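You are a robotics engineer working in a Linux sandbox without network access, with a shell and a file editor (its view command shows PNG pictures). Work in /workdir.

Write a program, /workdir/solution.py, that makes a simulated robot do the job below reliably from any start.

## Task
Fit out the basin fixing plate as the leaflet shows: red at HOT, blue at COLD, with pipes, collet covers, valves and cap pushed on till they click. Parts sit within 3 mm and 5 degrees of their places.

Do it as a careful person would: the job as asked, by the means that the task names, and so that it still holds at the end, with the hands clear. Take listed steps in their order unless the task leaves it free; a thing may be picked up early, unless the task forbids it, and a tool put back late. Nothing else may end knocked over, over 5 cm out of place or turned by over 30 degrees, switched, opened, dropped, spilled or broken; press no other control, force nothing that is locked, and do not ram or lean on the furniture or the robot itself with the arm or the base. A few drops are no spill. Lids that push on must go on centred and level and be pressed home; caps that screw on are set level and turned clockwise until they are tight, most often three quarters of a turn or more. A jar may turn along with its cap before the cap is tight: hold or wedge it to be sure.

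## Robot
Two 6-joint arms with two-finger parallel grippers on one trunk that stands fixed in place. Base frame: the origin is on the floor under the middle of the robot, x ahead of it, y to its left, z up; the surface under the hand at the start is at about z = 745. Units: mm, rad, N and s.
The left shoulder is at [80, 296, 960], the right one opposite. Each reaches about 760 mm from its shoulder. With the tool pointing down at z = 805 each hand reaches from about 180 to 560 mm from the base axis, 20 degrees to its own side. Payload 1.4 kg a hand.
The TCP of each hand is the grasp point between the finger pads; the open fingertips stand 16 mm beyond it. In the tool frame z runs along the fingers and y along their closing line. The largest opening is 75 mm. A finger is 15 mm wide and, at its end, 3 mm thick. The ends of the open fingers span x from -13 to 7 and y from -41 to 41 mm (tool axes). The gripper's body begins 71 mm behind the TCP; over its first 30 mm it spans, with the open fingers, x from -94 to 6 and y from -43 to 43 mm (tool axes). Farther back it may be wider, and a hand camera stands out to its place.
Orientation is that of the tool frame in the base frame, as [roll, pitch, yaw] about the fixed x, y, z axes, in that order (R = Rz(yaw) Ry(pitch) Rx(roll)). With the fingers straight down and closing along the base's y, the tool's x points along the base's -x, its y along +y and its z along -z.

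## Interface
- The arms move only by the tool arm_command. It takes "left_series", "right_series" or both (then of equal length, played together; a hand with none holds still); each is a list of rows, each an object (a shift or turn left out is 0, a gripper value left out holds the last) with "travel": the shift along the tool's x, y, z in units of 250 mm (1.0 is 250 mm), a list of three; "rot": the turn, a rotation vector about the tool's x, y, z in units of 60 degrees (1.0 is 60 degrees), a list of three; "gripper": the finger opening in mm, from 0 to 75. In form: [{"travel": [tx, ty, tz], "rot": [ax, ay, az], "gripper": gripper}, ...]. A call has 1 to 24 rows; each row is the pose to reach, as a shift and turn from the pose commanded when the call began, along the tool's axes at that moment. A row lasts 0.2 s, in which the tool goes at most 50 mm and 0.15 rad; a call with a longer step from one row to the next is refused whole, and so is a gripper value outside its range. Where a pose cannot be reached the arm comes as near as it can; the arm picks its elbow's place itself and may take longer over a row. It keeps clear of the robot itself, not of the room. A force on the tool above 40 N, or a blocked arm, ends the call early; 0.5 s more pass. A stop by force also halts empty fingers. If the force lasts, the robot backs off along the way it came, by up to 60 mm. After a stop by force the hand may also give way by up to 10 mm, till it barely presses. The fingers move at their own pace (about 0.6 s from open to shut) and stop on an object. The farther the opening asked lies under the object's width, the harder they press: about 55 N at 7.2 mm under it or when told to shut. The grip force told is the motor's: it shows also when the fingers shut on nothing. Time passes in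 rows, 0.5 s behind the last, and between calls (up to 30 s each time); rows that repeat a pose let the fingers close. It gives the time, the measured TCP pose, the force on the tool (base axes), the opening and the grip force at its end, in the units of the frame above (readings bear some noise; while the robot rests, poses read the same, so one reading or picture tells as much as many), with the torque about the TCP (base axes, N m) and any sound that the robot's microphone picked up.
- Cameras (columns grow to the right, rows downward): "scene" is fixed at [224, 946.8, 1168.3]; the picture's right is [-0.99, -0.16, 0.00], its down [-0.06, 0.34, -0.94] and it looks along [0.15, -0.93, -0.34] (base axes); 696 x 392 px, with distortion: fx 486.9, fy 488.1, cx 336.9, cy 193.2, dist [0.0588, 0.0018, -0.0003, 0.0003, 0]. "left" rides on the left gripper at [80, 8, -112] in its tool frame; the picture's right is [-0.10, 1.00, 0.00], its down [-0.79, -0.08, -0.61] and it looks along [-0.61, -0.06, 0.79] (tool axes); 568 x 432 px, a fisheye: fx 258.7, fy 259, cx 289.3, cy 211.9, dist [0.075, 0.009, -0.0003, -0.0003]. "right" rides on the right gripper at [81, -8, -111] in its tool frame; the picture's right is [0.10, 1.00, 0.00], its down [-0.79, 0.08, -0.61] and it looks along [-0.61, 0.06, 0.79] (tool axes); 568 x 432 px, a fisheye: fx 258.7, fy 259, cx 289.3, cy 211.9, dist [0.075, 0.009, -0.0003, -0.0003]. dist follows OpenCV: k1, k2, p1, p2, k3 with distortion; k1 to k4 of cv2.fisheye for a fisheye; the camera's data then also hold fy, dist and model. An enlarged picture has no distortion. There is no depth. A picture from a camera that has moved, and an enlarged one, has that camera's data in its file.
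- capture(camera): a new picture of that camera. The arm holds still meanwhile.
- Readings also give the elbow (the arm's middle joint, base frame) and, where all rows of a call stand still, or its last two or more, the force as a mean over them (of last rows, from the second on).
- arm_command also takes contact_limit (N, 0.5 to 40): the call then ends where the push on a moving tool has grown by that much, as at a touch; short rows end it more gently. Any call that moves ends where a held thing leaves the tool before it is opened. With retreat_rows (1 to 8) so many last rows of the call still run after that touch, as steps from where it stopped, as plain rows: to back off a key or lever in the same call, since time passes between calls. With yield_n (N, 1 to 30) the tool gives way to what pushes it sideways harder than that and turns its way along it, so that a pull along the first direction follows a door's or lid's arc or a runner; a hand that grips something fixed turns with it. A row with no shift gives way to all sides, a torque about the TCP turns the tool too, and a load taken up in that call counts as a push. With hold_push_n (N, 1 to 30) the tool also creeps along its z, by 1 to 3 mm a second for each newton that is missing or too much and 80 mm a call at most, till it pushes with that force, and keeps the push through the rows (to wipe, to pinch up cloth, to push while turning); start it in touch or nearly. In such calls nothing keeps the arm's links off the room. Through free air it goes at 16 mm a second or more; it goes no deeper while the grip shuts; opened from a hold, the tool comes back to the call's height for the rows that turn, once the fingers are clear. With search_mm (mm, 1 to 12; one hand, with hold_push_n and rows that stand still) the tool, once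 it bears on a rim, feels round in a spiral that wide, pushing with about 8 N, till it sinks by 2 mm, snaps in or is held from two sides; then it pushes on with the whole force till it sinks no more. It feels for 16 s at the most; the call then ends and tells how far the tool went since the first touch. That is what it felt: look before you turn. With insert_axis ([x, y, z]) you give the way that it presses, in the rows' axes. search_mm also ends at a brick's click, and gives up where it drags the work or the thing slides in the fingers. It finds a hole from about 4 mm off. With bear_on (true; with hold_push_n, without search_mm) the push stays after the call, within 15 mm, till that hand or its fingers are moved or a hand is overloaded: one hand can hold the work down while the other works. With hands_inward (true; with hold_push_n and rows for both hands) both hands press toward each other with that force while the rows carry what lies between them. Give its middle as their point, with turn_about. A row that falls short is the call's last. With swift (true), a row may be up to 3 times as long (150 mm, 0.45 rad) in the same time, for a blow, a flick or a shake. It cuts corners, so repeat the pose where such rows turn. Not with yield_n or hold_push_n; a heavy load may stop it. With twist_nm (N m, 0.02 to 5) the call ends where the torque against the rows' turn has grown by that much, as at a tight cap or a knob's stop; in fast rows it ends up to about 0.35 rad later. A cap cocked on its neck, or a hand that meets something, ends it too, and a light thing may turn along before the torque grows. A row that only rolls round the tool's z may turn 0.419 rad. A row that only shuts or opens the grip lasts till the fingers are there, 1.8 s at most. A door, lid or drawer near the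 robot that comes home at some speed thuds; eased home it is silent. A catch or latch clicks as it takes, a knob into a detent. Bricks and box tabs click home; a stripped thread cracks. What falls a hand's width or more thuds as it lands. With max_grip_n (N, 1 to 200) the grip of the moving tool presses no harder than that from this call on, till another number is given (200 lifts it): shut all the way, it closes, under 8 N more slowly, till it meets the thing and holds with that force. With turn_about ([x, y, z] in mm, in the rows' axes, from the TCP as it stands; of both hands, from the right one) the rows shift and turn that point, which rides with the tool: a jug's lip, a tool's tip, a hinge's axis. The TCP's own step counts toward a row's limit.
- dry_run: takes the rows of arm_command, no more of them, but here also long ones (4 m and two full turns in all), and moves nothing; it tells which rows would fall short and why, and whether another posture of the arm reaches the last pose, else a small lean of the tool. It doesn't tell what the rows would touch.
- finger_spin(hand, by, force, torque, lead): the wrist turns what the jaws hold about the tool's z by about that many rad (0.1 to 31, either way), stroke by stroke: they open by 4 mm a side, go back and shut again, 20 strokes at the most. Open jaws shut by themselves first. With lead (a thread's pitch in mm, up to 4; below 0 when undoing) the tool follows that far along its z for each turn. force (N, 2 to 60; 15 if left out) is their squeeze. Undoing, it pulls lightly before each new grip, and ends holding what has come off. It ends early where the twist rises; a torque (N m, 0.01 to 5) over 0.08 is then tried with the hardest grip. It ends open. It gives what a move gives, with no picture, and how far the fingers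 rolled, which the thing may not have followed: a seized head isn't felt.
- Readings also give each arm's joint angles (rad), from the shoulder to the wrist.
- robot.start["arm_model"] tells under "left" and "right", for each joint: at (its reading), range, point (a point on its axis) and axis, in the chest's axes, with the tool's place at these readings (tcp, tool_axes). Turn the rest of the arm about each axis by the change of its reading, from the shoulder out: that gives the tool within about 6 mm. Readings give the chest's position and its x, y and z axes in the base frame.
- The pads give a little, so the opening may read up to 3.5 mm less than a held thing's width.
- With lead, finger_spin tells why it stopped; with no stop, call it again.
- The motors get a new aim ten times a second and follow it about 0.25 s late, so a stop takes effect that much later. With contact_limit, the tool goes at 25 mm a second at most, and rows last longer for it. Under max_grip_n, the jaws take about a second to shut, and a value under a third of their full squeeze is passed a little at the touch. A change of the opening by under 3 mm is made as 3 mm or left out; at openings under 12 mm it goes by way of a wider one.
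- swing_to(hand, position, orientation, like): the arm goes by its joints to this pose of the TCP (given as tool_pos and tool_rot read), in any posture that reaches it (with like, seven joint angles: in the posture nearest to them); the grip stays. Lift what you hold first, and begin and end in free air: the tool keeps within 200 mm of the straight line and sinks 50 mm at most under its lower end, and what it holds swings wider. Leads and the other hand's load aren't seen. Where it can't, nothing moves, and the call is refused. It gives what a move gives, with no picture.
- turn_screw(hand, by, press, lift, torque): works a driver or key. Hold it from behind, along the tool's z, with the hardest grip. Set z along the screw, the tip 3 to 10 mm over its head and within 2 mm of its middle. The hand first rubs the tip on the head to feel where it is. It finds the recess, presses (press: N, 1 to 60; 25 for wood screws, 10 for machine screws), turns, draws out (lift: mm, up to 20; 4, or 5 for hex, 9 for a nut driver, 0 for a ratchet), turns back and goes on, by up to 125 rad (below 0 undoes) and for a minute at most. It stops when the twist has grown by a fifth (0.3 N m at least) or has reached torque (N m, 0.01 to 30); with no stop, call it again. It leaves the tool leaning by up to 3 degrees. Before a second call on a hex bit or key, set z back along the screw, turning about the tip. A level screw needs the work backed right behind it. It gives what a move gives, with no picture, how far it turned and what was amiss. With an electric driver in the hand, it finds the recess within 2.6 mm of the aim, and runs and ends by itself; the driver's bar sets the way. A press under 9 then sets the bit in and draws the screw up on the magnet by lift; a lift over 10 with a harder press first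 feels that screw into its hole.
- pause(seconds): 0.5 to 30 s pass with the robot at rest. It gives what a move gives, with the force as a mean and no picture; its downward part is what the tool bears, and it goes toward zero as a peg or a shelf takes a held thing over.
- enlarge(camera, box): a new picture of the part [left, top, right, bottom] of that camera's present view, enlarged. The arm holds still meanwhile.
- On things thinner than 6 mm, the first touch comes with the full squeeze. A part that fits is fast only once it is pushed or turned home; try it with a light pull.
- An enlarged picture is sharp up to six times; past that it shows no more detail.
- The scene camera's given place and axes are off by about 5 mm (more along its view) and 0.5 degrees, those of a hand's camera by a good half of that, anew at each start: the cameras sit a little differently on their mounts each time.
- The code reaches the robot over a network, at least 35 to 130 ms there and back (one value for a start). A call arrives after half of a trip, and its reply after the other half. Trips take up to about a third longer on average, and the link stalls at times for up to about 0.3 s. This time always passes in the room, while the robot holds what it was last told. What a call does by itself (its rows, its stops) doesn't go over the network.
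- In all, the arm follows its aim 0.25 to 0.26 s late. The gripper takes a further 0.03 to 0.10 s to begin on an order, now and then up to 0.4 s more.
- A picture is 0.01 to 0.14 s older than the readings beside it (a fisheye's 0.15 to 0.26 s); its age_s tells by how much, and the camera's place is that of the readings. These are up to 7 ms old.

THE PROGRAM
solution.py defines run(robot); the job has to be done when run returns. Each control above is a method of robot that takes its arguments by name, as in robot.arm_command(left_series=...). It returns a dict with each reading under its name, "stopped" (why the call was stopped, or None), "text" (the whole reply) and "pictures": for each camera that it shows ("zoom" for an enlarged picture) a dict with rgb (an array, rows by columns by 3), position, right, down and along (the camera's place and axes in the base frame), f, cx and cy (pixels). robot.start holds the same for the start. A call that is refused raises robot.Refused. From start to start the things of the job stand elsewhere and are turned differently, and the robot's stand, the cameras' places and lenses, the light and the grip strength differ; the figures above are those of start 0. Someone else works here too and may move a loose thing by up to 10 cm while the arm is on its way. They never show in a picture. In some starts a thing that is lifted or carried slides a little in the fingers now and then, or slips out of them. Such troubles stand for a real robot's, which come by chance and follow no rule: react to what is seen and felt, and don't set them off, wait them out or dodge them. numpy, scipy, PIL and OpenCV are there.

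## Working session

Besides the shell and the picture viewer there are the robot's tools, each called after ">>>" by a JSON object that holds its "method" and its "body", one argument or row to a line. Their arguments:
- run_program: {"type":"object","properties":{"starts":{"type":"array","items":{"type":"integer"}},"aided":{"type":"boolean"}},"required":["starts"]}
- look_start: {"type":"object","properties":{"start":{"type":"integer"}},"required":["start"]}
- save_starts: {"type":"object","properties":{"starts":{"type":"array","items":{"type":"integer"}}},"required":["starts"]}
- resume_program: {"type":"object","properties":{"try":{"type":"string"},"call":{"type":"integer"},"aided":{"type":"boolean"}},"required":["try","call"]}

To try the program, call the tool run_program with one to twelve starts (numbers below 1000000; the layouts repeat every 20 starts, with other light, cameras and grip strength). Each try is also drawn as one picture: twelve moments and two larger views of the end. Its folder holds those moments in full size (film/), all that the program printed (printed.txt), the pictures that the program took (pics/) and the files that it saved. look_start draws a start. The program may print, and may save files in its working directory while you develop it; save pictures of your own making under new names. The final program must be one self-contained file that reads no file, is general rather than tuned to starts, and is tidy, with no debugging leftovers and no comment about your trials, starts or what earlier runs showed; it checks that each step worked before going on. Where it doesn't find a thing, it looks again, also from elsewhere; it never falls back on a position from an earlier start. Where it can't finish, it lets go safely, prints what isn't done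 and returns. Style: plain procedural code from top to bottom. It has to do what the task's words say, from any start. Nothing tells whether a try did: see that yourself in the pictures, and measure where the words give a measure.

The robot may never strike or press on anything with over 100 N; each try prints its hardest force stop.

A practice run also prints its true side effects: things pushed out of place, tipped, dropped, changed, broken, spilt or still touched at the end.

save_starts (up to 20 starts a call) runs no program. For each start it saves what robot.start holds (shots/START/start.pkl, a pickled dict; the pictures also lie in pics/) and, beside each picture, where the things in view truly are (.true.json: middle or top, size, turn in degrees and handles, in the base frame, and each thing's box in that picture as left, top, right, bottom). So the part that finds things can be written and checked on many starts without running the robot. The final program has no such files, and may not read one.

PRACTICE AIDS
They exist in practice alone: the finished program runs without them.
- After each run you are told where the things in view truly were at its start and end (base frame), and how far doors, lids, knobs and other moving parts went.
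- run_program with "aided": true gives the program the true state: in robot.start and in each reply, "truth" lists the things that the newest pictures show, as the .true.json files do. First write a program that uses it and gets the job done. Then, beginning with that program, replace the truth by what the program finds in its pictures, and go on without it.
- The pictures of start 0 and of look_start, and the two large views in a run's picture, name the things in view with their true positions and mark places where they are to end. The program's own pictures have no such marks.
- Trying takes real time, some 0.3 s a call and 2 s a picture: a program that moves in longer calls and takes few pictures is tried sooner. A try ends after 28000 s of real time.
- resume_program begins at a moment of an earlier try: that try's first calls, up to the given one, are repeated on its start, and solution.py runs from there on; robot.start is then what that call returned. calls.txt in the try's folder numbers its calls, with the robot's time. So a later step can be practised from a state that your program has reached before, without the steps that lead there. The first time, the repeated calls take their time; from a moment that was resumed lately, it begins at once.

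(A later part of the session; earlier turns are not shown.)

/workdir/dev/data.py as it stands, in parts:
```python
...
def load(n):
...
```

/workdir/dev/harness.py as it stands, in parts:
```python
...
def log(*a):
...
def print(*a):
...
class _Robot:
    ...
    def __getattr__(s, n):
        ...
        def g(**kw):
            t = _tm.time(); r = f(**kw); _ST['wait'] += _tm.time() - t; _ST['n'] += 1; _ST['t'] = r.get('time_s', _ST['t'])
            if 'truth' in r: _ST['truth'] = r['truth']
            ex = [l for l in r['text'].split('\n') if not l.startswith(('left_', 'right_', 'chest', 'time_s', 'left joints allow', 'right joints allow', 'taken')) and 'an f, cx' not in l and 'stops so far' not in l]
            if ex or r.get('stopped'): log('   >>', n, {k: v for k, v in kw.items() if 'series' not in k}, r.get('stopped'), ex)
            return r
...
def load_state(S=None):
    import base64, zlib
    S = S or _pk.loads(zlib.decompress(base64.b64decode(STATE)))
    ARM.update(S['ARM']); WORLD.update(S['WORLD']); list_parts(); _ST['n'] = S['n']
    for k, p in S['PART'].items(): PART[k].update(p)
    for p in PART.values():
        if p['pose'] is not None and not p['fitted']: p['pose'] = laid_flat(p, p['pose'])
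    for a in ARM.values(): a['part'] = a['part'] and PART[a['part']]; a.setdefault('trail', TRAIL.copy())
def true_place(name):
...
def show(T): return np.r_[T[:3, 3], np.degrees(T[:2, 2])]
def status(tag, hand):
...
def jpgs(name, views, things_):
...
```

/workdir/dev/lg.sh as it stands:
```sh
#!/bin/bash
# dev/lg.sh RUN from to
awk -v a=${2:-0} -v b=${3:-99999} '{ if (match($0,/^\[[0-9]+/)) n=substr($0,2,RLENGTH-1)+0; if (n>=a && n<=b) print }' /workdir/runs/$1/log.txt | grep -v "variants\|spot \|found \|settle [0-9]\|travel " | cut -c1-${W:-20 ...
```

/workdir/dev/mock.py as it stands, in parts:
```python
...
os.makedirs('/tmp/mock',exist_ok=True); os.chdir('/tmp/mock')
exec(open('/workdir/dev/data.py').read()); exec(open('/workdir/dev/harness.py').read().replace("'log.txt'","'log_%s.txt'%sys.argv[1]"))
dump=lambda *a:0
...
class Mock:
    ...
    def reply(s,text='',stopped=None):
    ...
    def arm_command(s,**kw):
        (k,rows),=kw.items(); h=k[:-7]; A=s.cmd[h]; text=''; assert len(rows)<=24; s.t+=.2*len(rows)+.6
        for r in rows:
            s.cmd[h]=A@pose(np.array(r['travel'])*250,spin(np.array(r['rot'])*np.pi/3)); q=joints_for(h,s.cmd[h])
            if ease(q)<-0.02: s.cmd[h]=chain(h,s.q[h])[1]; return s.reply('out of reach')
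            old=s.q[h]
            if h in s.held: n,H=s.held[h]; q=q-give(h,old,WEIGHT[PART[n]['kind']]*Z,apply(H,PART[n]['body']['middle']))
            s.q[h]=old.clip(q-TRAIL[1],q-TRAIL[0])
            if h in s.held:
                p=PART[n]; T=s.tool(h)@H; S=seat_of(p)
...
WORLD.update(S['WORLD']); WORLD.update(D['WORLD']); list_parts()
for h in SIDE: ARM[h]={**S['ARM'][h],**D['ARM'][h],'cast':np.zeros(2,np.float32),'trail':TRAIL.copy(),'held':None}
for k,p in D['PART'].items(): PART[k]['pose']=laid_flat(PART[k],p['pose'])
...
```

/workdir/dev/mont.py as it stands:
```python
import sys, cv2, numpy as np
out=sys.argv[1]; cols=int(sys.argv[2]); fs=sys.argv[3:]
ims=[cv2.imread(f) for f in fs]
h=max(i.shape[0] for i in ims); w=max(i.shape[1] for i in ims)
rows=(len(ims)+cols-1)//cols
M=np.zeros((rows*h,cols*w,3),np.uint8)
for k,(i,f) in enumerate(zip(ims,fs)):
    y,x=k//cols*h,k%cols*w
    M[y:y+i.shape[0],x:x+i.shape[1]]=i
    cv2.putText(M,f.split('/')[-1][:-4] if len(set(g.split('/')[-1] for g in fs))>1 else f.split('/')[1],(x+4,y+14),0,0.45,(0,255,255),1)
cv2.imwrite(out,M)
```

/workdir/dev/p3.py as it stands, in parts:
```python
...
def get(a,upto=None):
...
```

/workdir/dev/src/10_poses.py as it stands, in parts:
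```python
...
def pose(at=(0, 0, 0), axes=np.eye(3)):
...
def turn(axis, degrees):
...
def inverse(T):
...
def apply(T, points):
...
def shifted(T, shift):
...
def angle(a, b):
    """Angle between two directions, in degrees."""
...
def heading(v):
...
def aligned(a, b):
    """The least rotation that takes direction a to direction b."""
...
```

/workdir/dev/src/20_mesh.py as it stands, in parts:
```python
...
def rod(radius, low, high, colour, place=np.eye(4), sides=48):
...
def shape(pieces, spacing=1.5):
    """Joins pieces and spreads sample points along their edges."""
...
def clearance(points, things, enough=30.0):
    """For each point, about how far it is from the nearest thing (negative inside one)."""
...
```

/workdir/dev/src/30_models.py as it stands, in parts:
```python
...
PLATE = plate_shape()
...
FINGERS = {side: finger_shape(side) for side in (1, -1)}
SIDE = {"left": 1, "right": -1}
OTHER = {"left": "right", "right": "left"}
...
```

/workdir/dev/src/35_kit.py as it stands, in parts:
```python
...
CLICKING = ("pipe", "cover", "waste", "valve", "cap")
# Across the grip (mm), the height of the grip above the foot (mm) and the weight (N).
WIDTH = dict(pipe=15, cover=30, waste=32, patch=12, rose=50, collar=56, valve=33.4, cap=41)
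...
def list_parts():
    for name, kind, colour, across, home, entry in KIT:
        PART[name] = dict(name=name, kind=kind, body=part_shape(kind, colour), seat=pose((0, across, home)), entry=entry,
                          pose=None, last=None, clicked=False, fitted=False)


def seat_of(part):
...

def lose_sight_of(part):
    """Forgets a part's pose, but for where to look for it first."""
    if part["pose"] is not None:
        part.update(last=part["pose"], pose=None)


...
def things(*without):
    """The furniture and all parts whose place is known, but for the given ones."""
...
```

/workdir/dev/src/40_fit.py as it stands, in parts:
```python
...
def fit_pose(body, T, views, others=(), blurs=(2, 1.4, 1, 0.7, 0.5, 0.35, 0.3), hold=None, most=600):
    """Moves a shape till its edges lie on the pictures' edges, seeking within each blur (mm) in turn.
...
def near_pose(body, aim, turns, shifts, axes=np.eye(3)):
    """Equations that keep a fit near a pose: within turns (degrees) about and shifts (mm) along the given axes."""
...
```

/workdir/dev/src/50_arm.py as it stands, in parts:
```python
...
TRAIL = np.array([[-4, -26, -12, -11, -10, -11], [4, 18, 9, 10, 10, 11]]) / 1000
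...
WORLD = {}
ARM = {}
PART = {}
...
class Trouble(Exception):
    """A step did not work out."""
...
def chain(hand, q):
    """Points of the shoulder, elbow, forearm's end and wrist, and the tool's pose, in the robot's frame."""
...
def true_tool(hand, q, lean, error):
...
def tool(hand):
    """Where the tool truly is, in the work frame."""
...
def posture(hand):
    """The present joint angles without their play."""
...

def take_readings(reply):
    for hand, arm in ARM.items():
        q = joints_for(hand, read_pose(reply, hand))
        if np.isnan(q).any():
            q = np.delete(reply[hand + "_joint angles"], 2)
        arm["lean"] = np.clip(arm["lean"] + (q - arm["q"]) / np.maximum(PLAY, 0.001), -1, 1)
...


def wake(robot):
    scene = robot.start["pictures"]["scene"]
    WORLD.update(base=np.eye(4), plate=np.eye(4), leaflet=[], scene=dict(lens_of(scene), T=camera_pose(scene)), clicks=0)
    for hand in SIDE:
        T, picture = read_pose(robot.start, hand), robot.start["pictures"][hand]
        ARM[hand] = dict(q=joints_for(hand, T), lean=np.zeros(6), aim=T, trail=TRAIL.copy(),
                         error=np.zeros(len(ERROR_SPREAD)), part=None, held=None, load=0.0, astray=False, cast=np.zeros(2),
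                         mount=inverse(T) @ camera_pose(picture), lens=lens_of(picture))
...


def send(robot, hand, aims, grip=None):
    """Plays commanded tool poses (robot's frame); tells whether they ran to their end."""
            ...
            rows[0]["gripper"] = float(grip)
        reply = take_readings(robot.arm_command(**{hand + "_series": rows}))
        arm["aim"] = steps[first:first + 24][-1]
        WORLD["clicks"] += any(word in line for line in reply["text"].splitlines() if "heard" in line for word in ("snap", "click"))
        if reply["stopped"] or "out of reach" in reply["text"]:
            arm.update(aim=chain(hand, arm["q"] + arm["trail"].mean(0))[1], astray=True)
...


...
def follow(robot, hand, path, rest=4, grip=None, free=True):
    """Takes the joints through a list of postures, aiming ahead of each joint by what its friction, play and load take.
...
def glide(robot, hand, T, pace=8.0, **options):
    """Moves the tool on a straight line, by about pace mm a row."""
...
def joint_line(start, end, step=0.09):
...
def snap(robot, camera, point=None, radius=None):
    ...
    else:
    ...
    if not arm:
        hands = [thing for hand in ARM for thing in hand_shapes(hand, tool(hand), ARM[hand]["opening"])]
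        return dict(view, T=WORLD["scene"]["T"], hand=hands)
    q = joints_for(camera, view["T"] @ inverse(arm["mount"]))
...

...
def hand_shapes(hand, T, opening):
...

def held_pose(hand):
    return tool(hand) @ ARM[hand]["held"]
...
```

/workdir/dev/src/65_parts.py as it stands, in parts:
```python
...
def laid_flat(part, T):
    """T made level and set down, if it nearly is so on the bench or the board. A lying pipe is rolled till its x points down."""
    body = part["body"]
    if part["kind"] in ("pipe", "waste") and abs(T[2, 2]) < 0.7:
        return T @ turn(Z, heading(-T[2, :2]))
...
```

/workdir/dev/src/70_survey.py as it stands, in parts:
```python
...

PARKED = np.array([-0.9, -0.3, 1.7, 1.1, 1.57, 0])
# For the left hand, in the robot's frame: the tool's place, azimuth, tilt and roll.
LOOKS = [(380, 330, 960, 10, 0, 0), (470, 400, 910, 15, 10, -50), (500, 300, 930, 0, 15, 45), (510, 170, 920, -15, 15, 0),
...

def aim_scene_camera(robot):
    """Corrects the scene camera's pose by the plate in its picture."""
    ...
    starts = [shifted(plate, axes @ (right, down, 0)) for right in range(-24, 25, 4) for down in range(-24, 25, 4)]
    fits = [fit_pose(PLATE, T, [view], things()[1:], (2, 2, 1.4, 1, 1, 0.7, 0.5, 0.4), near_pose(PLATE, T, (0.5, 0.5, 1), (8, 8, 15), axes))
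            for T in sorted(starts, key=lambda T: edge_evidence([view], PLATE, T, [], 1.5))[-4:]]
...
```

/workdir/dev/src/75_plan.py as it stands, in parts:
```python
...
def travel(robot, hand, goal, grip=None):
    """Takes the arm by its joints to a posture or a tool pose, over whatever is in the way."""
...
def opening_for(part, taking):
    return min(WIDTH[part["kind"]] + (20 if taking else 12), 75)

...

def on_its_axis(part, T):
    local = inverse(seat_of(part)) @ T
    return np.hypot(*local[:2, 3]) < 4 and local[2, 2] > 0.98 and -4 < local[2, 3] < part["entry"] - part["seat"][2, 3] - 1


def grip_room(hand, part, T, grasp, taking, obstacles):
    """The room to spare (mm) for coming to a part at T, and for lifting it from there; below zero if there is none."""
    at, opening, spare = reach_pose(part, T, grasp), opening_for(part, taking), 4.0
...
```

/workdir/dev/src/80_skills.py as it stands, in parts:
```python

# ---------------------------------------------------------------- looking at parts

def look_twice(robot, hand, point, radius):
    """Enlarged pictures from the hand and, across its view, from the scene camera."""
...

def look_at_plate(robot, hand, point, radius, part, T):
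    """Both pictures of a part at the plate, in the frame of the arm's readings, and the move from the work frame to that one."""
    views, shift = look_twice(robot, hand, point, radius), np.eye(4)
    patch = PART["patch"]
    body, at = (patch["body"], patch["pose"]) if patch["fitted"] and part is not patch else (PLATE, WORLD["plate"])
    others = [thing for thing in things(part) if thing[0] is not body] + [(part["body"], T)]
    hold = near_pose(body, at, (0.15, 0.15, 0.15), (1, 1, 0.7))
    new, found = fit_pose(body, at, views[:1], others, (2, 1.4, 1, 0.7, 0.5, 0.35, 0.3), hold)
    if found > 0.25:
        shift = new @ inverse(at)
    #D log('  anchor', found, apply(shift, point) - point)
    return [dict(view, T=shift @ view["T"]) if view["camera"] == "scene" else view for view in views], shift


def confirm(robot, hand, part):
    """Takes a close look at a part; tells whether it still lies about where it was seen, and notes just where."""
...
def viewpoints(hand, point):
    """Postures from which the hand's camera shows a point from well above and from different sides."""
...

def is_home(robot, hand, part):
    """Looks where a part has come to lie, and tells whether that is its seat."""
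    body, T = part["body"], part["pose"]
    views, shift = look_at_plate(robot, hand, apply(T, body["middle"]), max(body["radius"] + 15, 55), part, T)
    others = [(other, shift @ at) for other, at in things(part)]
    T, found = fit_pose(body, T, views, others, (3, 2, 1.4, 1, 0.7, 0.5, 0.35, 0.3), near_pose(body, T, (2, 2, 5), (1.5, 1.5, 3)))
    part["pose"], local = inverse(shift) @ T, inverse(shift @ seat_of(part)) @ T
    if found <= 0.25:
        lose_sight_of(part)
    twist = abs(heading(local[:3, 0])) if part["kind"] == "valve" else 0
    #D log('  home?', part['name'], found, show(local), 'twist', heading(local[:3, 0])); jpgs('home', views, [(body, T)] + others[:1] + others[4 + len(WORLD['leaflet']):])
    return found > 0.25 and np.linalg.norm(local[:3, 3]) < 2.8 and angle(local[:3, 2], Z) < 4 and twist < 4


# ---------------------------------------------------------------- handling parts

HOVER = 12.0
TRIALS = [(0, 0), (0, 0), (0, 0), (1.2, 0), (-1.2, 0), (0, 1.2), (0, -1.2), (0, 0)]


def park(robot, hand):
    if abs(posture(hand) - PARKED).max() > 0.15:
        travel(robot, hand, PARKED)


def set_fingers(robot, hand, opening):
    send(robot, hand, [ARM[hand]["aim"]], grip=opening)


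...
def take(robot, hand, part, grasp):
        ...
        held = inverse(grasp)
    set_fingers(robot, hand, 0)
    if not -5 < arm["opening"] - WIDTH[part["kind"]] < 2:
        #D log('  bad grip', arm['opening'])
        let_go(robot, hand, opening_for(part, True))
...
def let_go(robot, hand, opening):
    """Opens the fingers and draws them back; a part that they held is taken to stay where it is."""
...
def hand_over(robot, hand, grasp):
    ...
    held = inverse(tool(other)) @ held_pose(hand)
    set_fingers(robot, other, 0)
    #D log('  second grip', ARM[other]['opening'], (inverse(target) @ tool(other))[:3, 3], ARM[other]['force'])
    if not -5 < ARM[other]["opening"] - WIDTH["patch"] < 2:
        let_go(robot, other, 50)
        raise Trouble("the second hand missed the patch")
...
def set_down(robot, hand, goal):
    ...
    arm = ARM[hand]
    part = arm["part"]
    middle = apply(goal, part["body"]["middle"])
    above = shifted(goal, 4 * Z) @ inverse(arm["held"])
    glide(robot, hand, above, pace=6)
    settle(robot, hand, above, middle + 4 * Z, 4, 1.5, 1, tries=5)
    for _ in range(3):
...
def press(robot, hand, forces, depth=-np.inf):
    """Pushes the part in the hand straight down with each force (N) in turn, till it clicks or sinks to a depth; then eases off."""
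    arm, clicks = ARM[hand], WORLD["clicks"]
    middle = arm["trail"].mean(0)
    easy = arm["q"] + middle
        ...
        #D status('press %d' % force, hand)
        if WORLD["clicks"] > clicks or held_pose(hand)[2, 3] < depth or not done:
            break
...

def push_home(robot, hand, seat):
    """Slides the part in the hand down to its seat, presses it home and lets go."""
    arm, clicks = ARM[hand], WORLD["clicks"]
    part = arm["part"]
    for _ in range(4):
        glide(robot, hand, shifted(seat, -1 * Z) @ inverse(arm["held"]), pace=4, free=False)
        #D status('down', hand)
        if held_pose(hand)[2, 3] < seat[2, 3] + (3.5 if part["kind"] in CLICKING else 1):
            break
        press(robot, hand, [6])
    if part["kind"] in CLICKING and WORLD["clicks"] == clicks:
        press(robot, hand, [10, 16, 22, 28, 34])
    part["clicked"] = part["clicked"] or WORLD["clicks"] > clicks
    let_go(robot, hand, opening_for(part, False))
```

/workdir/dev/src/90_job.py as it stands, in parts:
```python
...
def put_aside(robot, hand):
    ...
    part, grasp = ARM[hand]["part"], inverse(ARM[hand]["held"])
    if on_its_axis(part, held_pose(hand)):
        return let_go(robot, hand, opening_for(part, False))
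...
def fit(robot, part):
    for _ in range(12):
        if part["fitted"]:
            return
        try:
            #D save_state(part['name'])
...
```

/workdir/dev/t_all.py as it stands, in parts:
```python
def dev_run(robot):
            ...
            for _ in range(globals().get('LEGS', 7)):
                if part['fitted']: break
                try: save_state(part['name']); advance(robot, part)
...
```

View /tmp/m.png

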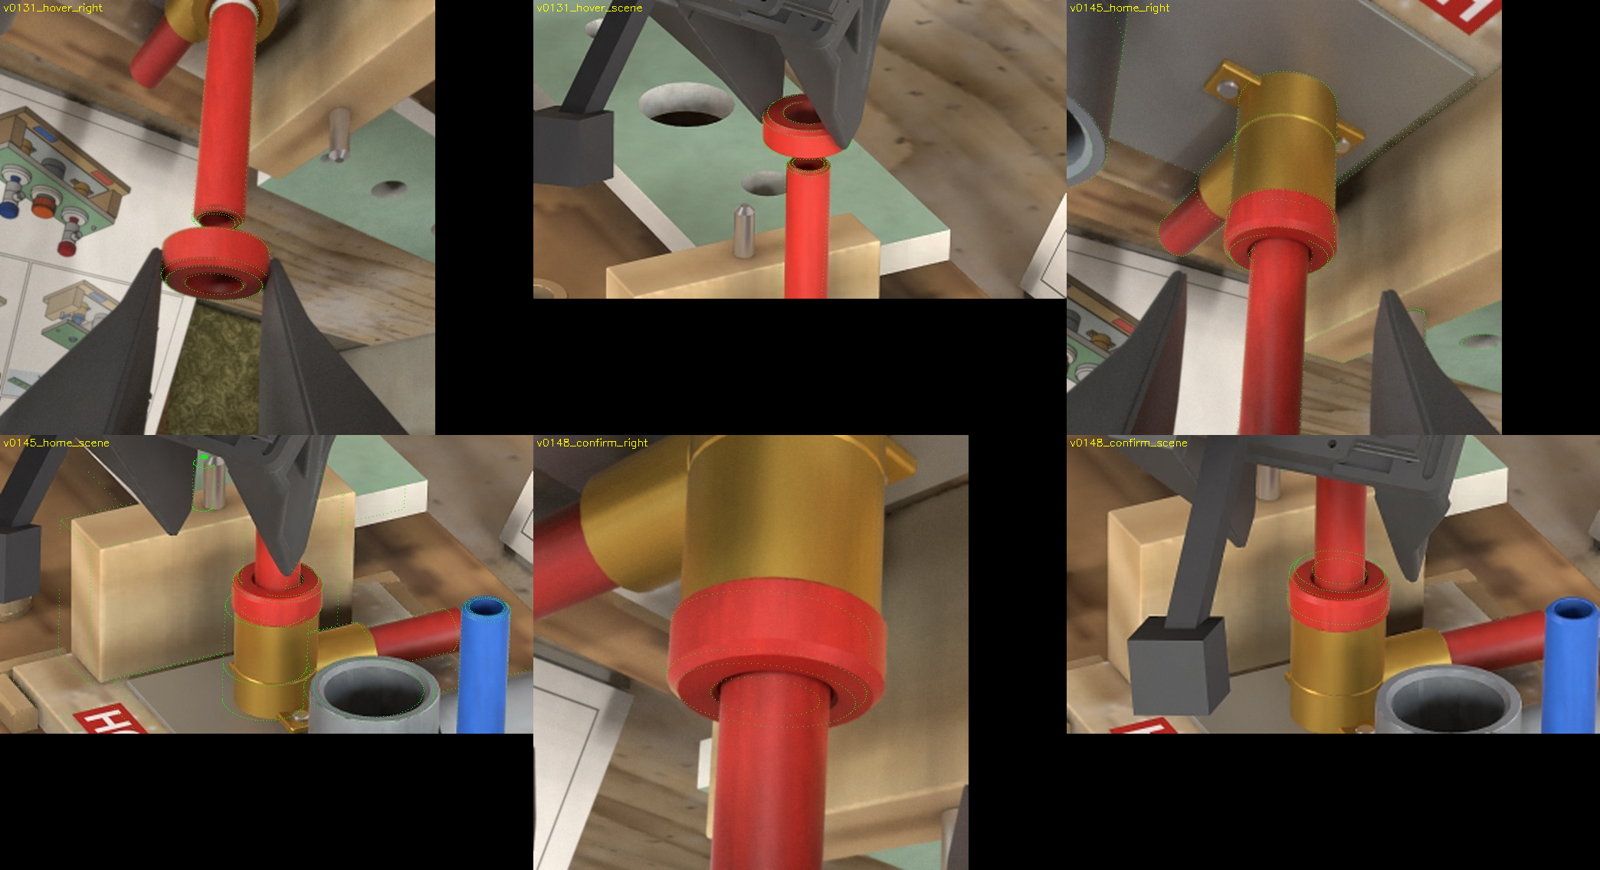

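```bash
cd /workdir; grep -h "\] scene\|misfit\|\] board" runs/021_start*/log.txt; rm -f /tmp/m.png; python3 dev/mont.py /tmp/m.png 2 runs/021_start23/v0049_scene.jpg runs/021_start24/v0049_scene.jpg runs/021_start23/v0078_home_scene.jpg runs/021_start23/v0115_home_scene.jpg; python3 -c "
from PIL import Image; im=Image.open('/tmp/m.png'); print(im.size); im.thumbnail((1500,1100)); im.save('/tmp/m.png')"
```

```text
[48 104s] misfit 0.21
[48 104s] board [535.7  64.8 749. ] [-0.   1.1 -0.5] plate [0.1 0.2 0. ] [-0.  0. -0.]
[49 104s] scene [0.61, 0.61, 0.61, 0.61] [10.8 -3.4 -4.3] [-3.2 -5.7  2.7]
[48 100s] misfit 0.19
[48 100s] board [528.1  62.2 753. ] [-0.2  0.9 -1. ] plate [-0.   0.1  0. ] [-0.   0.  -0.1]
[49 100s] scene [0.38, 0.59, 0.59, 0.59] [-14.3   2.9 -13.5] [ 1.2 -3.9  9.1]
[48 102s] misfit 0.21
[48 102s] board [532.9 -11.1 754. ] [0.1 0.6 2.2] plate [0.2 0.1 0. ] [-0.   0.  -0.1]
[49 102s] scene [0.2, 0.44, 0.45, 0.45] [ -6.1  15.7 -10.5] [ 1.4  4.5 -9.2]
[48 105s] misfit 0.16
[48 105s] board [586.2   9.8 754.1] [-0.   0.4 -1.1] plate [ 0.  -0.1  0. ] [-0.   0.  -0.1]
[49 105s] scene [0.6, 0.6, 0.6, 0.6] [ -5.1 -10.5   6.9] [ 0.  -2.1  6.1]
(1392, 780)
```

View /tmp/m.png

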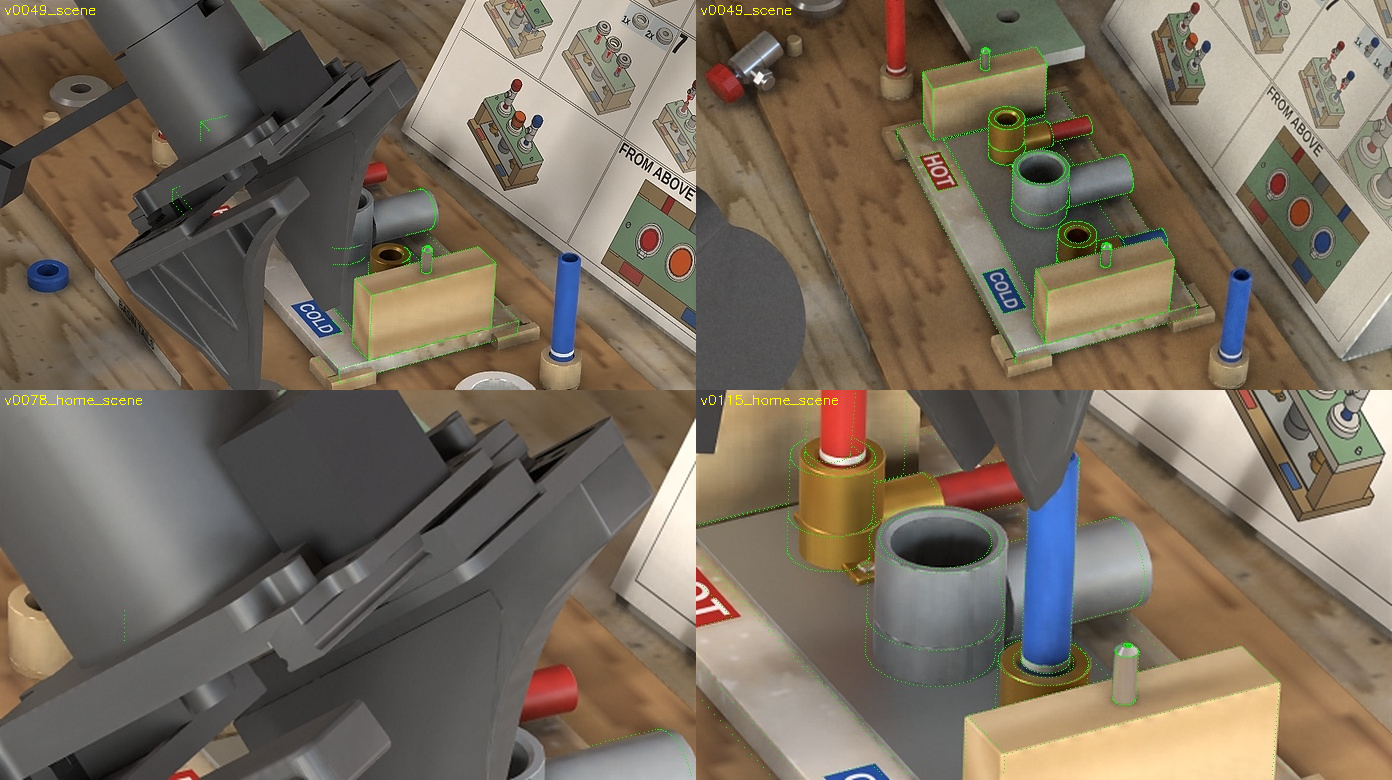

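```bash
cd /workdir; cat > /tmp/sc.py <<'E'
import sys; sys.argv=sys.argv[:1]
exec(open('/workdir/dev/data.py').read())
import glob
for f in sorted(glob.glob('/workdir/shots/*/start.pkl'),key=lambda f:int(f.split('/')[-2])):
    s=pickle.load(open(f,'rb')); p=s['pictures']['scene']; print(f.split('/')[-2],np.round(p['position']),np.round(p['along'],2),round(p['f']), end=' | ' if int(f.split('/')[-2])%2==0 else '\n')
for q in ([-0.9,-0.3,1.7,1.1,1.57,0],[-0.9,-0.9,1.7,1.1,1.57,0],[0,-0.9,2.2,1.1,1.57,0],[-1.5,-0.3,1.7,1.1,1.57,0],[0,-1.2,2.4,1.2,1.57,0]):
    P,T=chain('left',np.array(q)); print(q,P.round().tolist(),T[:3,3].round(),T[:3,2].round(2))
E
python3 /tmp/sc.py
```

```text
0 [ 224.  947. 1168.] [ 0.15 -0.93 -0.34] 487 | 1 [ -49.  937. 1762.] [ 0.35 -0.63 -0.69] 526
2 [ 227.  785. 1381.] [ 0.28 -0.76 -0.59] 434 | 3 [ 155. -934. 1838.] [ 0.18  0.66 -0.73] 526
4 [ -92.  717. 1208.] [ 0.61 -0.71 -0.36] 526 | 5 [ 220.  489. 1710.] [ 0.27 -0.52 -0.81] 408
6 [-161. 1340. 1758.] [ 0.39 -0.75 -0.53] 526 | 7 [-272.  718. 2319.] [ 0.39 -0.41 -0.83] 526
8 [  85. -380. 1724.] [ 0.33  0.45 -0.83] 477 | 9 [-210. 1276. 1838.] [ 0.37 -0.75 -0.55] 526
10 [-160.  606. 1892.] [ 0.44 -0.48 -0.76] 526 | 11 [  111. -1146.  1568.] [ 0.22  0.81 -0.55] 526
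12 [  35. 1047. 1645.] [ 0.34 -0.74 -0.58] 526 | 13 [ 247.  366. 1829.] [ 0.19 -0.27 -0.95] 366
14 [-205. -922. 2183.] [ 0.37  0.55 -0.75] 526 | 15 [ 204.  108. 1845.] [ 0.21 -0.18 -0.96] 424
16 [  89.  868. 1402.] [ 0.34 -0.75 -0.57] 497 | 17 [  50. -368. 1723.] [ 0.34  0.32 -0.88] 378
18 [ -240. -1096.  2009.] [ 0.38  0.66 -0.65] 526 | 19 [   4. -561. 1999.] [ 0.3   0.45 -0.84] 497
[-0.9, -0.3, 1.7, 1.1, 1.57, 0] [[72.0, 316.0, 960.0], [24.0, 255.0, 1212.0], [168.0, 436.0, 1313.0], [195.0, 470.0, 1254.0]] [ 235.  521. 1094.] [ 0.37  0.47 -0.8 ]
[-0.9, -0.9, 1.7, 1.1, 1.57, 0] [[72.0, 316.0, 960.0], [-56.0, 154.0, 1124.0], [27.0, 259.0, 1338.0], [71.0, 313.0, 1314.0]] [ 160.  426. 1219.] [ 0.59  0.74 -0.32]
[0, -0.9, 2.2, 1.1, 1.57, 0] [[80.0, 300.0, 960.0], [-127.0, 300.0, 1124.0], [93.0, 300.0, 1247.0], [143.0, 300.0, 1193.0]] [ 223.  300. 1041.] [ 0.68 -0.   -0.74]
[-1.5, -0.3, 1.7, 1.1, 1.57, 0] [[61.0, 320.0, 960.0], [56.0, 242.0, 1212.0], [72.0, 473.0, 1313.0], [75.0, 517.0, 1254.0]] [  80.  581. 1094.] [ 0.04  0.6  -0.8 ]
[0, -1.2, 2.4, 1.2, 1.57, 0] [[80.0, 300.0, 960.0], [-166.0, 300.0, 1056.0], [41.0, 300.0, 1200.0], [91.0, 300.0, 1146.0]] [170. 300. 993.] [ 0.68 -0.   -0.74]
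```

```bash
cd /workdir; python3 dev/p3.py runs/021_start24/state_waste_pipe_208.pkl "waste pipe" | cut -c1-220; grep "waste tail" truth_all.txt | cut -c22-90; W=150 dev/lg.sh 021_start0 181 268 | grep -v "anchor\|stroke\|lifted\|eased\|settled"
```

```text
[[   0.     0.3   -0.9  129.5]
 [   0.    -0.9   -0.3 -286.3]
 [  -1.     0.    -0.    16.7]] robot frame [ 670.2 -292.8  769.9]
start [ 0 55]
   right ('at', 'board') 50 [(60, -0.7), (38, -0.9), (52, -0.9), (45, -1.0), (45, -3.5), (38, -3.6), (52, -3.9), (60, -4.0), (52, -4.2), (45, -4.2)]
   right ('at', 'plate') 5 [(45, -11.3), (52, -17.1), (60, -17.5), (68, -28.5), (75, -34.5)]
seat [65 62]
   left ('at', 'plate') 14 [(68, -0.3), (68, -1.3), (52, -2.6), (75, -3.4), (75, -3.6), (90, -6.9), (75, -7.3), (83, -7.7), (90, -12.1), (60, -12.1)]
   left ('up57', 'ease') 3 [(45,), (38,)]
   left ('ok',) 32 [(75,), (68,), (60,), (52,), (45,), (38,)]
   left ('back15', 'red pipe') 1 [(60, -0.2)]
   left ('at', 'red pipe') 4 [(60, -2.0), (60, -2.7), (75, -2.9), (68, -3.1)]
   left ('at', 'board') 11 [(83, -0.6), (90, -10.6)]
   right ('up57', 'ease') 3 [(60,), (38,)]
   right ('ok',) 27 [(75,), (68,), (60,), (52,), (45,), (38,)]
   right ('up38', 'ease') 4 [(68,), (60,), (45,), (38,)]
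   right ('at', 'blue pipe') 6 [(60, -0.0), (75, -1.7), (60, -1.8), (68, -1.8), (60, -2.6), (68, -8.0)]
   right ('at', 'plate') 11 [(68, -1.3), (75, -3.0), (75, -3.6), (90, -6.3), (75, -7.2), (83, -8.9), (90, -11.8), (90, -12.1), (83, -12.6), (90, -13.8)]
   right ('at', 'board') 11 [(83, -0.6), (90, -10.1)]
  [608.0, -161.0, 773.0] [32.0, 32.0, 85.0] -116.0 90 slr 
  [580.0, -195.0, 802.0] [32.0, 32.0, 85.0] -90.0 0 slr 
  [630.0, -245.0, 802.0] [32.0, 32.0, 85.0] -90.0 0 slr 
  [605.0, -330.0, 773.0] [32.0, 32.0, 85.0] 46.0 90 slr 
  [670.0, -281.0, 773.0] [32.0, 32.0, 85.0] -80.0 90 slr 
  [630.0, -295.0, 802.0] [32.0, 32.0, 85.0] -90.0 0 slr 
  [650.0, -213.0, 773.0] [32.0, 32.0, 85.0] 60.0 90 slr 
  [620.0, -251.0, 773.0] [32.0, 32.0, 85.0] 175.0 90 slr 
  [550.0, -195.0, 773.0] [32.0, 32.0, 85.0] -153.0 90 slr 
  [613.0, -315.0, 773.0] [32.0, 32.0, 85.0] 116.0 90 slr 
  [557.0, -249.0, 773.0] [32.0, 32.0, 85.0] -97.0 90 slr 
  [580.0, -295.0, 802.0] [32.0, 32.0, 85.0] -90.0 0 slr 
  [607.0, -303.0, 773.0] [32.0, 32.0, 85.0] 40.0 90 slr 
  [630.0, -145.0, 802.0] [32.0, 32.0, 85.0] -90.0 0 slr 
  [613.0, -163.0, 773.0] [32.0, 32.0, 85.0] 40.0 90 slr 
  [580.0, -295.0, 802.0] [32.0, 32.0, 85.0] -90.0 0 slr 
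  [567.0, -184.0, 772.0] [32.0, 32.0, 85.0] -133.0 90 slr 
  [630.0, -295.0, 802.0] [32.0, 32.0, 85.0] -90.0 0 slr 
  [571.0, -190.0, 773.0] [32.0, 32.0, 85.0] -109.0 90 slr 
  [663.0, -165.0, 773.0] [32.0, 32.0, 85.0] 131.0 90 slr 
[181 407s]   home? blue collet cover 0.66 [-0.3 -0.3  0.3 -0.1  0.6] twist -15.2
[181 407s] ==== blue collet cover True
[181 407s] plan waste pipe 11.67 [('right', 128, ([-250, -189, 4], 90)), ('left', -38, 'seat')] spots 301
[184 415s]   confirm waste pipe 0.69 0.98 [  40.9 -212.6   16.1   51.4  -25.4] moved [1.6 3. ]
[188 424s]   at grasp [ 0.3 -0.4  0.2] 0.21 [-7.1 -2.9  0.8]
[189 425s]    gripped [  41.  -212.9   16.3   51.3  -25.5] F [-6.3 -1.   1. ] lag [ -3.6  12.1  -5.8 -17.3  11.3  -7.7] w 30.8
[194 436s]   in hand [0.6, 0.6] shift [1.  0.3 1. ] turn [-0.2 -0.2  0.7]
[201 450s]    set down [-253.9 -191.7    3.4    0.4   57.3] F [ 1.  -1.1  5.4] lag [  2.6  18.   11.9 -23.7  -5.5  -8.7] w 30.8
[203 454s] plan waste pipe 5.67 [('left', -38, 'seat')] spots 301
[209 473s]   confirm waste pipe 0.2 0.58 [-259.8 -181.     7.4    7.4   56.8] moved [12.8  7.4]
[218 498s] plan waste pipe 5.92 [('left', -45, 'seat')] spots 301
[224 517s]   confirm waste pipe 0.49 0.82 [-242.9 -191.6    3.8    1.    57.3] moved [5.1 4.2]
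[227 523s]   at grasp [-1.1  0.2  0.2] 0.5 [-2.6  3.   1.5]
[228 524s]    gripped [-242.7 -191.5    3.6    1.    57.3] F [-2.4  2.1  1. ] lag [  3.8  13.9 -15.2  19.    9.3  -8.6] w 30.1
[234 540s]   in hand [0.6, 0.6] shift [ 1.3  0.8 -4.1] turn [-0.  -1.6 -2. ]
[234 540s]   seat 0.58 [-1.7 -0.6  0.7 -0.1  0. ] moved [-0.1 -0.1 -0.2]
[241 555s]    down [-2.7 -1.9 29.8  0.5  1.2] F [9.1 0.7 0.8] lag [  0.6 -23.2  25.1 -19.4   3.7  -8.3] w 30.0
[242 556s]    press 10 [-3.4 -0.2 26.3  0.4  0.7] F [-5.7 -1.4  8.9] lag [  1.6  68.8  17.8  48.  146.9  -0.5] w 30.0
[243 558s]    press 16 [-4.3  0.7 25.5  0.8  0.4] F [-3.4 -1.2 16. ] lag [  1.9 100.7  44.   58.  236.   -0.3] w 30.0
[244 560s]    >> arm_command {} None ['heard: snap']
[244 560s]    press 22 [-4.3  2.3 23.5  0.9 -0.1] F [-1.9 -1.3 22.6] lag [  1.  137.1  61.1  77.9 319.9  -3.8] w 30.0
[249 566s]   home? waste pipe 0.55 [-0.1  2.4 -2.7 -0.1 -2.9] twist -91.42
[249 566s] plan waste pipe 4.14 [('left', 30, 'seat')] spots 2
[253 578s]   confirm waste pipe 0.65 0.94 [-1.4  2.2 28.6  0.9 -1.3] moved [3.7 8.4]
[256 584s]   at grasp [ 0.1 -1.  -0.9] 0.18 [-6.5  2.3 -0.8]
[257 585s]    gripped [-2.2  0.6 28.5  1.1 -1.1] F [-7.8  2.6  0. ] lag [ -1.7  22.5 -17.2 -10.1  -8.   -5.1] w 30.4
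[258 587s]    down [-1.   0.3 28.4  0.1 -0.3] F [ 9.6 -4.8  0.4] lag [ -8.1 -25.6  15.8 -21.4 -17.5  -5.6] w 30.3
[259 589s]    press 10 [-2.3  1.1 27.1  0.3 -0.4] F [ 0.9 -0.5  8.6] lag [-2.4 61.3 34.7 80.4 -0.5  3.6] w 30.3
[260 591s]    press 16 [-4.6  2.2 26.1  0.8 -0.6] F [ 1.7 -0.8 15.4] lag [ -1.   98.1  59.  121.    2.8   3.4] w 30.3
[261 593s]    press 22 [-6.2  3.4 24.3  1.1 -0.9] F [-2.9  1.  20.6] lag [ -1.2 134.1  80.7 161.8   3.    4.1] w 30.3
[262 595s]    press 28 [-9.9  5.5 17.   2.  -1.4] F [-2.7  2.4 23.1] lag [ -1.2 159.7 101.1 201.1   3.2   4.7] w 30.3
[263 596s]    press 34 [-10.9   6.1  16.1   2.1  -1.5] F [-1.3  0.9 30.1] lag [ -0.4 196.3 119.7 228.6   4.1   4.4] w 30.3
[268 603s]   home? waste pipe 0.62 [-1.3  1.4  0.5  0.5 -0.9] twist -91.78
[268 603s] ==== waste pipe True
[268 603s] handover plan 1.88 left [-39.  15.   6.] [0.9 0.3 0. ] [39. 30.  6.] [-1.   0.2  0. ] [-40.  -65.3 260.3  -1.1  -0. ] -89.51
```

```bash
cd /workdir; cat > dev/ed.py <<'E'
def sub(f,a,b,n=1):
    import glob
    f=glob.glob('/workdir/dev/src/%s*.py'%f)[0] if not f.endswith('.py') else f
    s=open(f).read(); assert s.count(a)>=1,(f,a); open(f,'w').write(s.replace(a,b) if n==0 else s.replace(a,b,n))
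def cut(f,a,b,new):
    "replaces from the start of a up to (not including) b"
    import glob
    f=glob.glob('/workdir/dev/src/%s*.py'%f)[0]; s=open(f).read(); i=s.index(a); j=s.index(b,i+1) if b else len(s); open(f,'w').write(s[:i]+new+s[j:])
E
python3 - <<'E'
exec(open('/workdir/dev/ed.py').read())
sub('30','''SIDE = {"left"''','''LINKS = [shape([rod(radius, -30, length + 30, "black", sides=8)]) for radius, length in ((48, 264), (42, 252), (35, 74))]
SIDE = {"left"''')
sub('50','''def held_pose(hand):''','''def arm_shapes(hand, q):
    """The whole arm in a posture, roughly."""
    joints = apply(WORLD["base"], chain(hand, q)[0])
    links = [(link, pose(a, aligned(Z, b - a))) for link, a, b in zip(LINKS, joints, joints[1:])]
    return links + hand_shapes(hand, true_tool(hand, q, ARM[hand]["lean"], ARM[hand]["error"]), ARM[hand]["opening"])


def held_pose(hand):''')
sub('50','''        hands = [thing for hand in ARM for thing in hand_shapes(hand, tool(hand), ARM[hand]["opening"])]
        return dict(view, T=WORLD["scene"]["T"], hand=hands)''','''        return dict(view, T=WORLD["scene"]["T"], hand=[thing for hand in ARM for thing in arm_shapes(hand, ARM[hand]["q"])])''')
sub('70','''PARKED = np.array([-0.9, -0.3, 1.7, 1.1, 1.57, 0])
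''','''PARKINGS = np.array([(swing, *fold, 1.57, 0) for fold in ((-0.3, 1.7, 1.1), (-0.6, 2.3, 0.8)) for swing in (-0.9, -0.45, -1.35)])
''')
sub('70','''def aim_scene_camera(robot):''','''def choose_parking(hand):
    """The parked posture that keeps farthest out of the scene camera's view of the work."""
    work = np.array([(x, y, z) for x in (480, 640) for y in (-160, 40, 240) for z in (760, 900)], float)
    lines = np.linspace(work, WORLD["scene"]["T"][:3, 3], 50).reshape(-1, 3)
    ARM[hand]["parked"] = max(PARKINGS, key=lambda q: clearance(lines, arm_shapes(hand, q), 40).min())


def aim_scene_camera(robot):''')
sub('70','''    for hand in SIDE:
        follow(robot, hand, joint_line(posture(hand), PARKED), rest=0)
    for shift''','''    for hand in SIDE:
        choose_parking(hand)
        follow(robot, hand, joint_line(posture(hand), ARM[hand]["parked"]), rest=0)
    for shift''')
sub('70','PARKED','ARM[hand]["parked"]',0)
sub('70','(0.5, 0.5, 1), (8, 8, 15)','(1.5, 1.5, 2), (8, 8, 20)')
sub('80','''    if abs(posture(hand) - PARKED).max() > 0.15:
        travel(robot, hand, PARKED)''','''    if abs(posture(hand) - ARM[hand]["parked"]).max() > 0.15:
        travel(robot, hand, ARM[hand]["parked"])''')
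E
cat > /tmp/sc.py <<'E'
import sys; sys.argv=sys.argv[:1]
exec(open('/workdir/dev/data.py').read())
import glob,json
class R: pass
for f in sorted(glob.glob('/workdir/shots/*/start.pkl'),key=lambda f:int(f.split('/')[-2]))+[23]:
    if f!=23: R.start=pickle.load(open(f,'rb')); wake(R)
    else:
        S=pickle.load(open('/workdir/runs/021_start23/state_red_pipe_49.pkl','rb')); WORLD['scene']['T']=inverse(S['WORLD']['base'])@S['WORLD']['scene']['T']
    work = np.array([(x, y, z) for x in (480, 640) for y in (-160, 40, 240) for z in (760, 900)], float)
    lines = np.linspace(work, WORLD["scene"]["T"][:3, 3], 50).reshape(-1, 3)
    h='left' if WORLD["scene"]["T"][1,3]>0 else 'right'
    print(WORLD["scene"]["T"][:3,3].round(),[int(clearance(lines, arm_shapes(h, q), 99).min()) for q in PARKINGS])
E
python3 /tmp/sc.py
```

```text
[ 224.  947. 1168.] [39, 36, 99, 47, 50, 99]
[ -49.  937. 1762.] [-19, -22, 27, 20, -14, 66]
[ 227.  785. 1381.] [2, -7, 88, 33, 15, 99]
[ 155. -934. 1838.] [30, -10, 99, 99, 47, 99]
[ -92.  717. 1208.] [7, 23, -2, -12, -9, -20]
[ 220.  489. 1710.] [92, 8, 99, 99, 35, 99]
[-161. 1340. 1758.] [-11, 0, 10, -2, -7, 48]
[-272.  718. 2319.] [4, -20, 53, 55, -2, 99]
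[  85. -380. 1724.] [99, 43, 99, 99, 79, 99]
[-210. 1276. 1838.] [-18, -19, -5, 0, -12, 35]
[-160.  606. 1892.] [-27, -29, 22, 24, -18, 71]
[  111. -1146.  1568.] [1, -7, 54, 34, 9, 99]
[  35. 1047. 1645.] [-15, -15, 46, 22, -9, 79]
[ 247.  366. 1829.] [99, 62, 99, 99, 99, 99]
[-205. -922. 2183.] [8, -12, 49, 33, -4, 99]
[ 204.  108. 1845.] [99, 99, 99, 99, 99, 99]
[  89.  868. 1402.] [-9, -9, 20, 3, -16, 57]
[  50. -368. 1723.] [99, 41, 99, 99, 78, 99]
[ -240. -1096.  2009.] [-27, -31, 14, 9, 0, 56]
[   4. -561. 1999.] [68, 4, 99, 99, 44, 99]
[ -192. -1395.  1743.] [-28, -9, 0, -24, -13, 28]
```

```bash
cd /workdir; python3 - <<'E'
exec(open('/workdir/dev/ed.py').read())
# sounds, squeeze
sub('50','clicks=0)','heard=[])')
sub('50','def send(robot, hand, aims, grip=None):','def send(robot, hand, aims, grip=None, **options):')
sub('50','robot.arm_command(**{hand + "_series": rows})','robot.arm_command(**{hand + "_series": rows}, **options)')
cut('50','        WORLD["clicks"] += any(','        if reply["stopped"] or','')
sub('50','''def take_readings(reply):
''','''def heard(*sounds):
    """How often such sounds have been heard so far."""
    return sum(any(sound in line for sound in sounds) for line in WORLD["heard"])


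def take_readings(reply):
    WORLD["heard"] += [line for line in reply["text"].splitlines() if line.startswith("heard")]
''')
sub('80','''    arm, clicks = ARM[hand], WORLD["clicks"]
    middle''','''    arm, clicks = ARM[hand], heard(*CLICKS)
    middle''')
sub('80','if WORLD["clicks"] > clicks or held_pose','if heard(*CLICKS) > clicks or held_pose')
cut('80','def push_home',None,'''def push_home(robot, hand, seat):
    """Slides the part in the hand down to its seat, presses it home and lets go."""
    arm, clicks, pops = ARM[hand], heard(*CLICKS), heard("pop")
    part = arm["part"]
    for _ in range(4):
        glide(robot, hand, shifted(seat, -1 * Z) @ inverse(arm["held"]), pace=4, free=False)
        #D status('down', hand)
        if held_pose(hand)[2, 3] < seat[2, 3] + (3.5 if part["kind"] in CLICKING else 1):
            break
        press(robot, hand, [6])
    if part["kind"] in CLICKING and heard(*CLICKS) == clicks:
        press(robot, hand, [10, 16, 22, 28, 34])
    let_go(robot, hand, opening_for(part, False))
    part["clicked"] = (part["clicked"] or heard(*CLICKS) > clicks) and heard("pop") == pops
''')
sub('35','''# Across the grip''','''CLICKS = ("snap", "click")
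# The patch is brittle and is held with no more than this force (N).
PATCH_SQUEEZE = 22
# Across the grip''')
sub('80','''def set_fingers(robot, hand, opening):
    send(robot, hand, [ARM[hand]["aim"]], grip=opening)
''','''def shut_on(robot, hand, part):
    """Shuts the fingers; tells whether they then stand as wide as the part is."""
    send(robot, hand, [ARM[hand]["aim"]], grip=0, max_grip_n=PATCH_SQUEEZE if part["kind"] == "patch" else 200)
    return -5 < ARM[hand]["opening"] - WIDTH[part["kind"]] < 2.5
''')
sub('80','''    set_fingers(robot, hand, 0)
    if not -5 < arm["opening"] - WIDTH[part["kind"]] < 2:
''','''    if not shut_on(robot, hand, part):
''')
sub('80','''    set_fingers(robot, hand, opening)
''','''    send(robot, hand, [arm["aim"]], grip=opening)
''')
sub('80','''    set_fingers(robot, other, 0)
    #D log('  second grip', ARM[other]['opening'], (inverse(target) @ tool(other))[:3, 3], ARM[other]['force'])
    if not -5 < ARM[other]["opening"] - WIDTH["patch"] < 2:
''','''    gripped = shut_on(robot, other, part)
    #D log('  second grip', ARM[other]['opening'], (inverse(target) @ tool(other))[:3, 3], ARM[other]['force'])
    if not gripped:
''')
sub('50','''    part = arm["part"]
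    if part and arm["opening"]''','''    part = arm["part"]
    if part and part["kind"] == "patch" and heard("crash") and not part["broken"]:
        part["broken"] = True
        raise Trouble("the patch broke")
    if part and arm["opening"]''')
sub('35','clicked=False, fitted','clicked=False, broken=False, fitted')
# anchoring
cut('80','def look_at_plate','def confirm','''def look_at_plate(robot, hand, point, radius, part, T):
    """Both pictures of a part at the plate, in the frame of the arm's readings, and the move from the work frame to that one."""
    views, patch = look_twice(robot, hand, point, radius), PART["patch"]
    body, at = (patch["body"], patch["pose"]) if patch["fitted"] and part is not patch else (PLATE, WORLD["plate"])
    others = [thing for thing in things(part) if thing[0] is not body] + [(part["body"], T)]
    hold = near_pose(body, at, (0.15, 0.15, 0.15), (1, 1, 0.7))
    fits = [fit_pose(body, at, [view], others, (2, 1.4, 1, 0.7, 0.5, 0.35, 0.3), hold) for view in views]
    shifts = [new @ inverse(at) if found > 0.25 else np.eye(4) for new, found in fits]
    #D log('  anchor', *[x for (new, found), shift in zip(fits, shifts) for x in (found, apply(shift, point) - point)])
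    return [dict(view, T=shifts[0] @ inverse(shift) @ view["T"]) for view, shift in zip(views, shifts)], shifts[0]


''')
cut('80','def is_home','# ------','''def is_home(robot, hand, part):
    """Looks where a part has come to lie, if need be from more sides, and tells whether that is its seat."""
    body, start, seat = part["body"], part["pose"], seat_of(part)
    point, views = apply(start, body["middle"]), []
    for q in [None] + viewpoints(hand, point):
        if q is not None:
            travel(robot, hand, q)
        more, shift = look_at_plate(robot, hand, point, max(body["radius"] + 15, 55), part, start)
        views += [dict(view, T=inverse(shift) @ view["T"], hand=[(b, inverse(shift) @ at) for b, at in view["hand"]]) for view in more]
        hold = near_pose(body, start, (2, 2, 5), (1.5, 1.5, 3))
        T, found = fit_pose(body, start, views, things(part), (3, 2, 1.4, 1, 0.7, 0.5, 0.35, 0.3), hold)
        local = inverse(seat) @ T
        twist = (heading(local[:3, 0]) + 90) % 180 - 90 if part["kind"] == "patch" else heading(local[:3, 0])
        #D log('  home?', part['name'], found, show(local), 'twist', twist); jpgs('home', views[-2:], [(body, T)] + things(part)[:1] + things(part)[4 + len(WORLD['leaflet']):])
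        seated = np.linalg.norm(local[:3, 3]) < 2.5 and angle(local[:3, 2], Z) < 4
        if found > 0.25 and seated and (abs(twist) < 4 or part["kind"] not in ("valve", "patch")):
            part["pose"] = T if part["kind"] in ("patch", "rose", "collar") else seat @ turn(Z, twist)
            return True
    part["pose"] = laid_flat(part, T)
    if found <= 0.25:
        lose_sight_of(part)
    return False


''')
# on the axis
cut('75','def on_its_axis','def grip_room','')
sub('35','''def lose_sight_of''','''def on_its_axis(part, T):
    """Whether a part at T is in or over what it is to go in or over."""
    local = inverse(seat_of(part)) @ T
    return np.hypot(*local[:2, 3]) < 8 and local[2, 2] > 0.97 and -6 < local[2, 3] < part["entry"] - part["seat"][2, 3] - 1


def lose_sight_of''')
sub('65','''    if part["kind"] in ("pipe", "waste") and abs(T[2, 2]) < 0.7:''','''    if on_its_axis(part, T) and part["kind"] != "patch":
        seat = seat_of(part)
        return pose((*seat[:2, 3], max(T[2, 3], seat[2, 3])), aligned(T[:3, 2], Z) @ T[:3, :3])
    if part["kind"] in ("pipe", "waste") and abs(T[2, 2]) < 0.7:''')
sub('65','''"""T made level and set down, if it nearly is so on the bench or the board. A lying pipe is rolled till its x points down."""''','''"""T made level on the bench, the board or its seat's axis, if it nearly is so. A lying pipe is rolled till its x points down."""''')
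sub('75','''    return min(WIDTH[part["kind"]] + (20 if taking else 12), 75)''','''    return min(WIDTH[part["kind"]] + (20 if taking and part["kind"] != "waste" else 12), 75)''')
sub('90','''        if part["fitted"]:
            return
        try:''','''        if part["fitted"] or part["broken"]:
            break
        try:''')
sub('90','''    if on_its_axis(part, held_pose(hand)):''','''    if on_its_axis(part, held_pose(hand)) or part["broken"]:''')
sub('/workdir/dev/t_all.py',"if part['fitted']: break","if part['fitted'] or part['broken']: break")
sub('/workdir/dev/harness.py',"a.setdefault('trail', TRAIL.copy())","a.setdefault('parked', PARKINGS[0]); WORLD.setdefault('heard', [])")
sub('/workdir/dev/mock.py',"'held':None}","'held':None,'parked':PARKINGS[0]}; WORLD['heard']=[]")
sub('/workdir/dev/mock.py',"        (k,rows),=kw.items();","        kw.pop('max_grip_n',0); (k,rows),=kw.items();")
sub('/workdir/dev/harness.py',"r.get('stopped'), ex)","[l[:150] for l in ex])")
E
grep -n "def viewpoints" -A14 dev/src/80_skills.py | head -3; python3 dev/p3.py runs/021_start24/state_waste_pipe_208.pkl "waste pipe" | cut -c1-220 | head -7;  timeout 550 python3 dev/mock.py 21
```

```text
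41:def viewpoints(hand, point):
42-    """Postures from which the hand's camera shows a point from well above and from different sides."""
43-    result, obstacles = [], things()
[[   0.     0.3   -0.9  129.5]
 [   0.    -0.9   -0.3 -286.3]
 [  -1.     0.    -0.    16.7]] robot frame [ 670.2 -292.8  769.9]
start [ 0 55]
   right ('at', 'board') 48 [(52, -0.0), (60, -0.1), (60, -0.3), (52, -0.5), (45, -0.7), (38, -0.8), (38, -0.9), (45, -1.0), (52, -1.0), (68, -1.1)]
   right ('at', 'plate') 5 [(45, -11.3), (52, -17.1), (60, -17.5), (68, -28.5), (75, -34.5)]
   right ('at+3', 'board') 2 [(38, -2.6), (45, -2.7)]
21 done [] calls 289 75s
```

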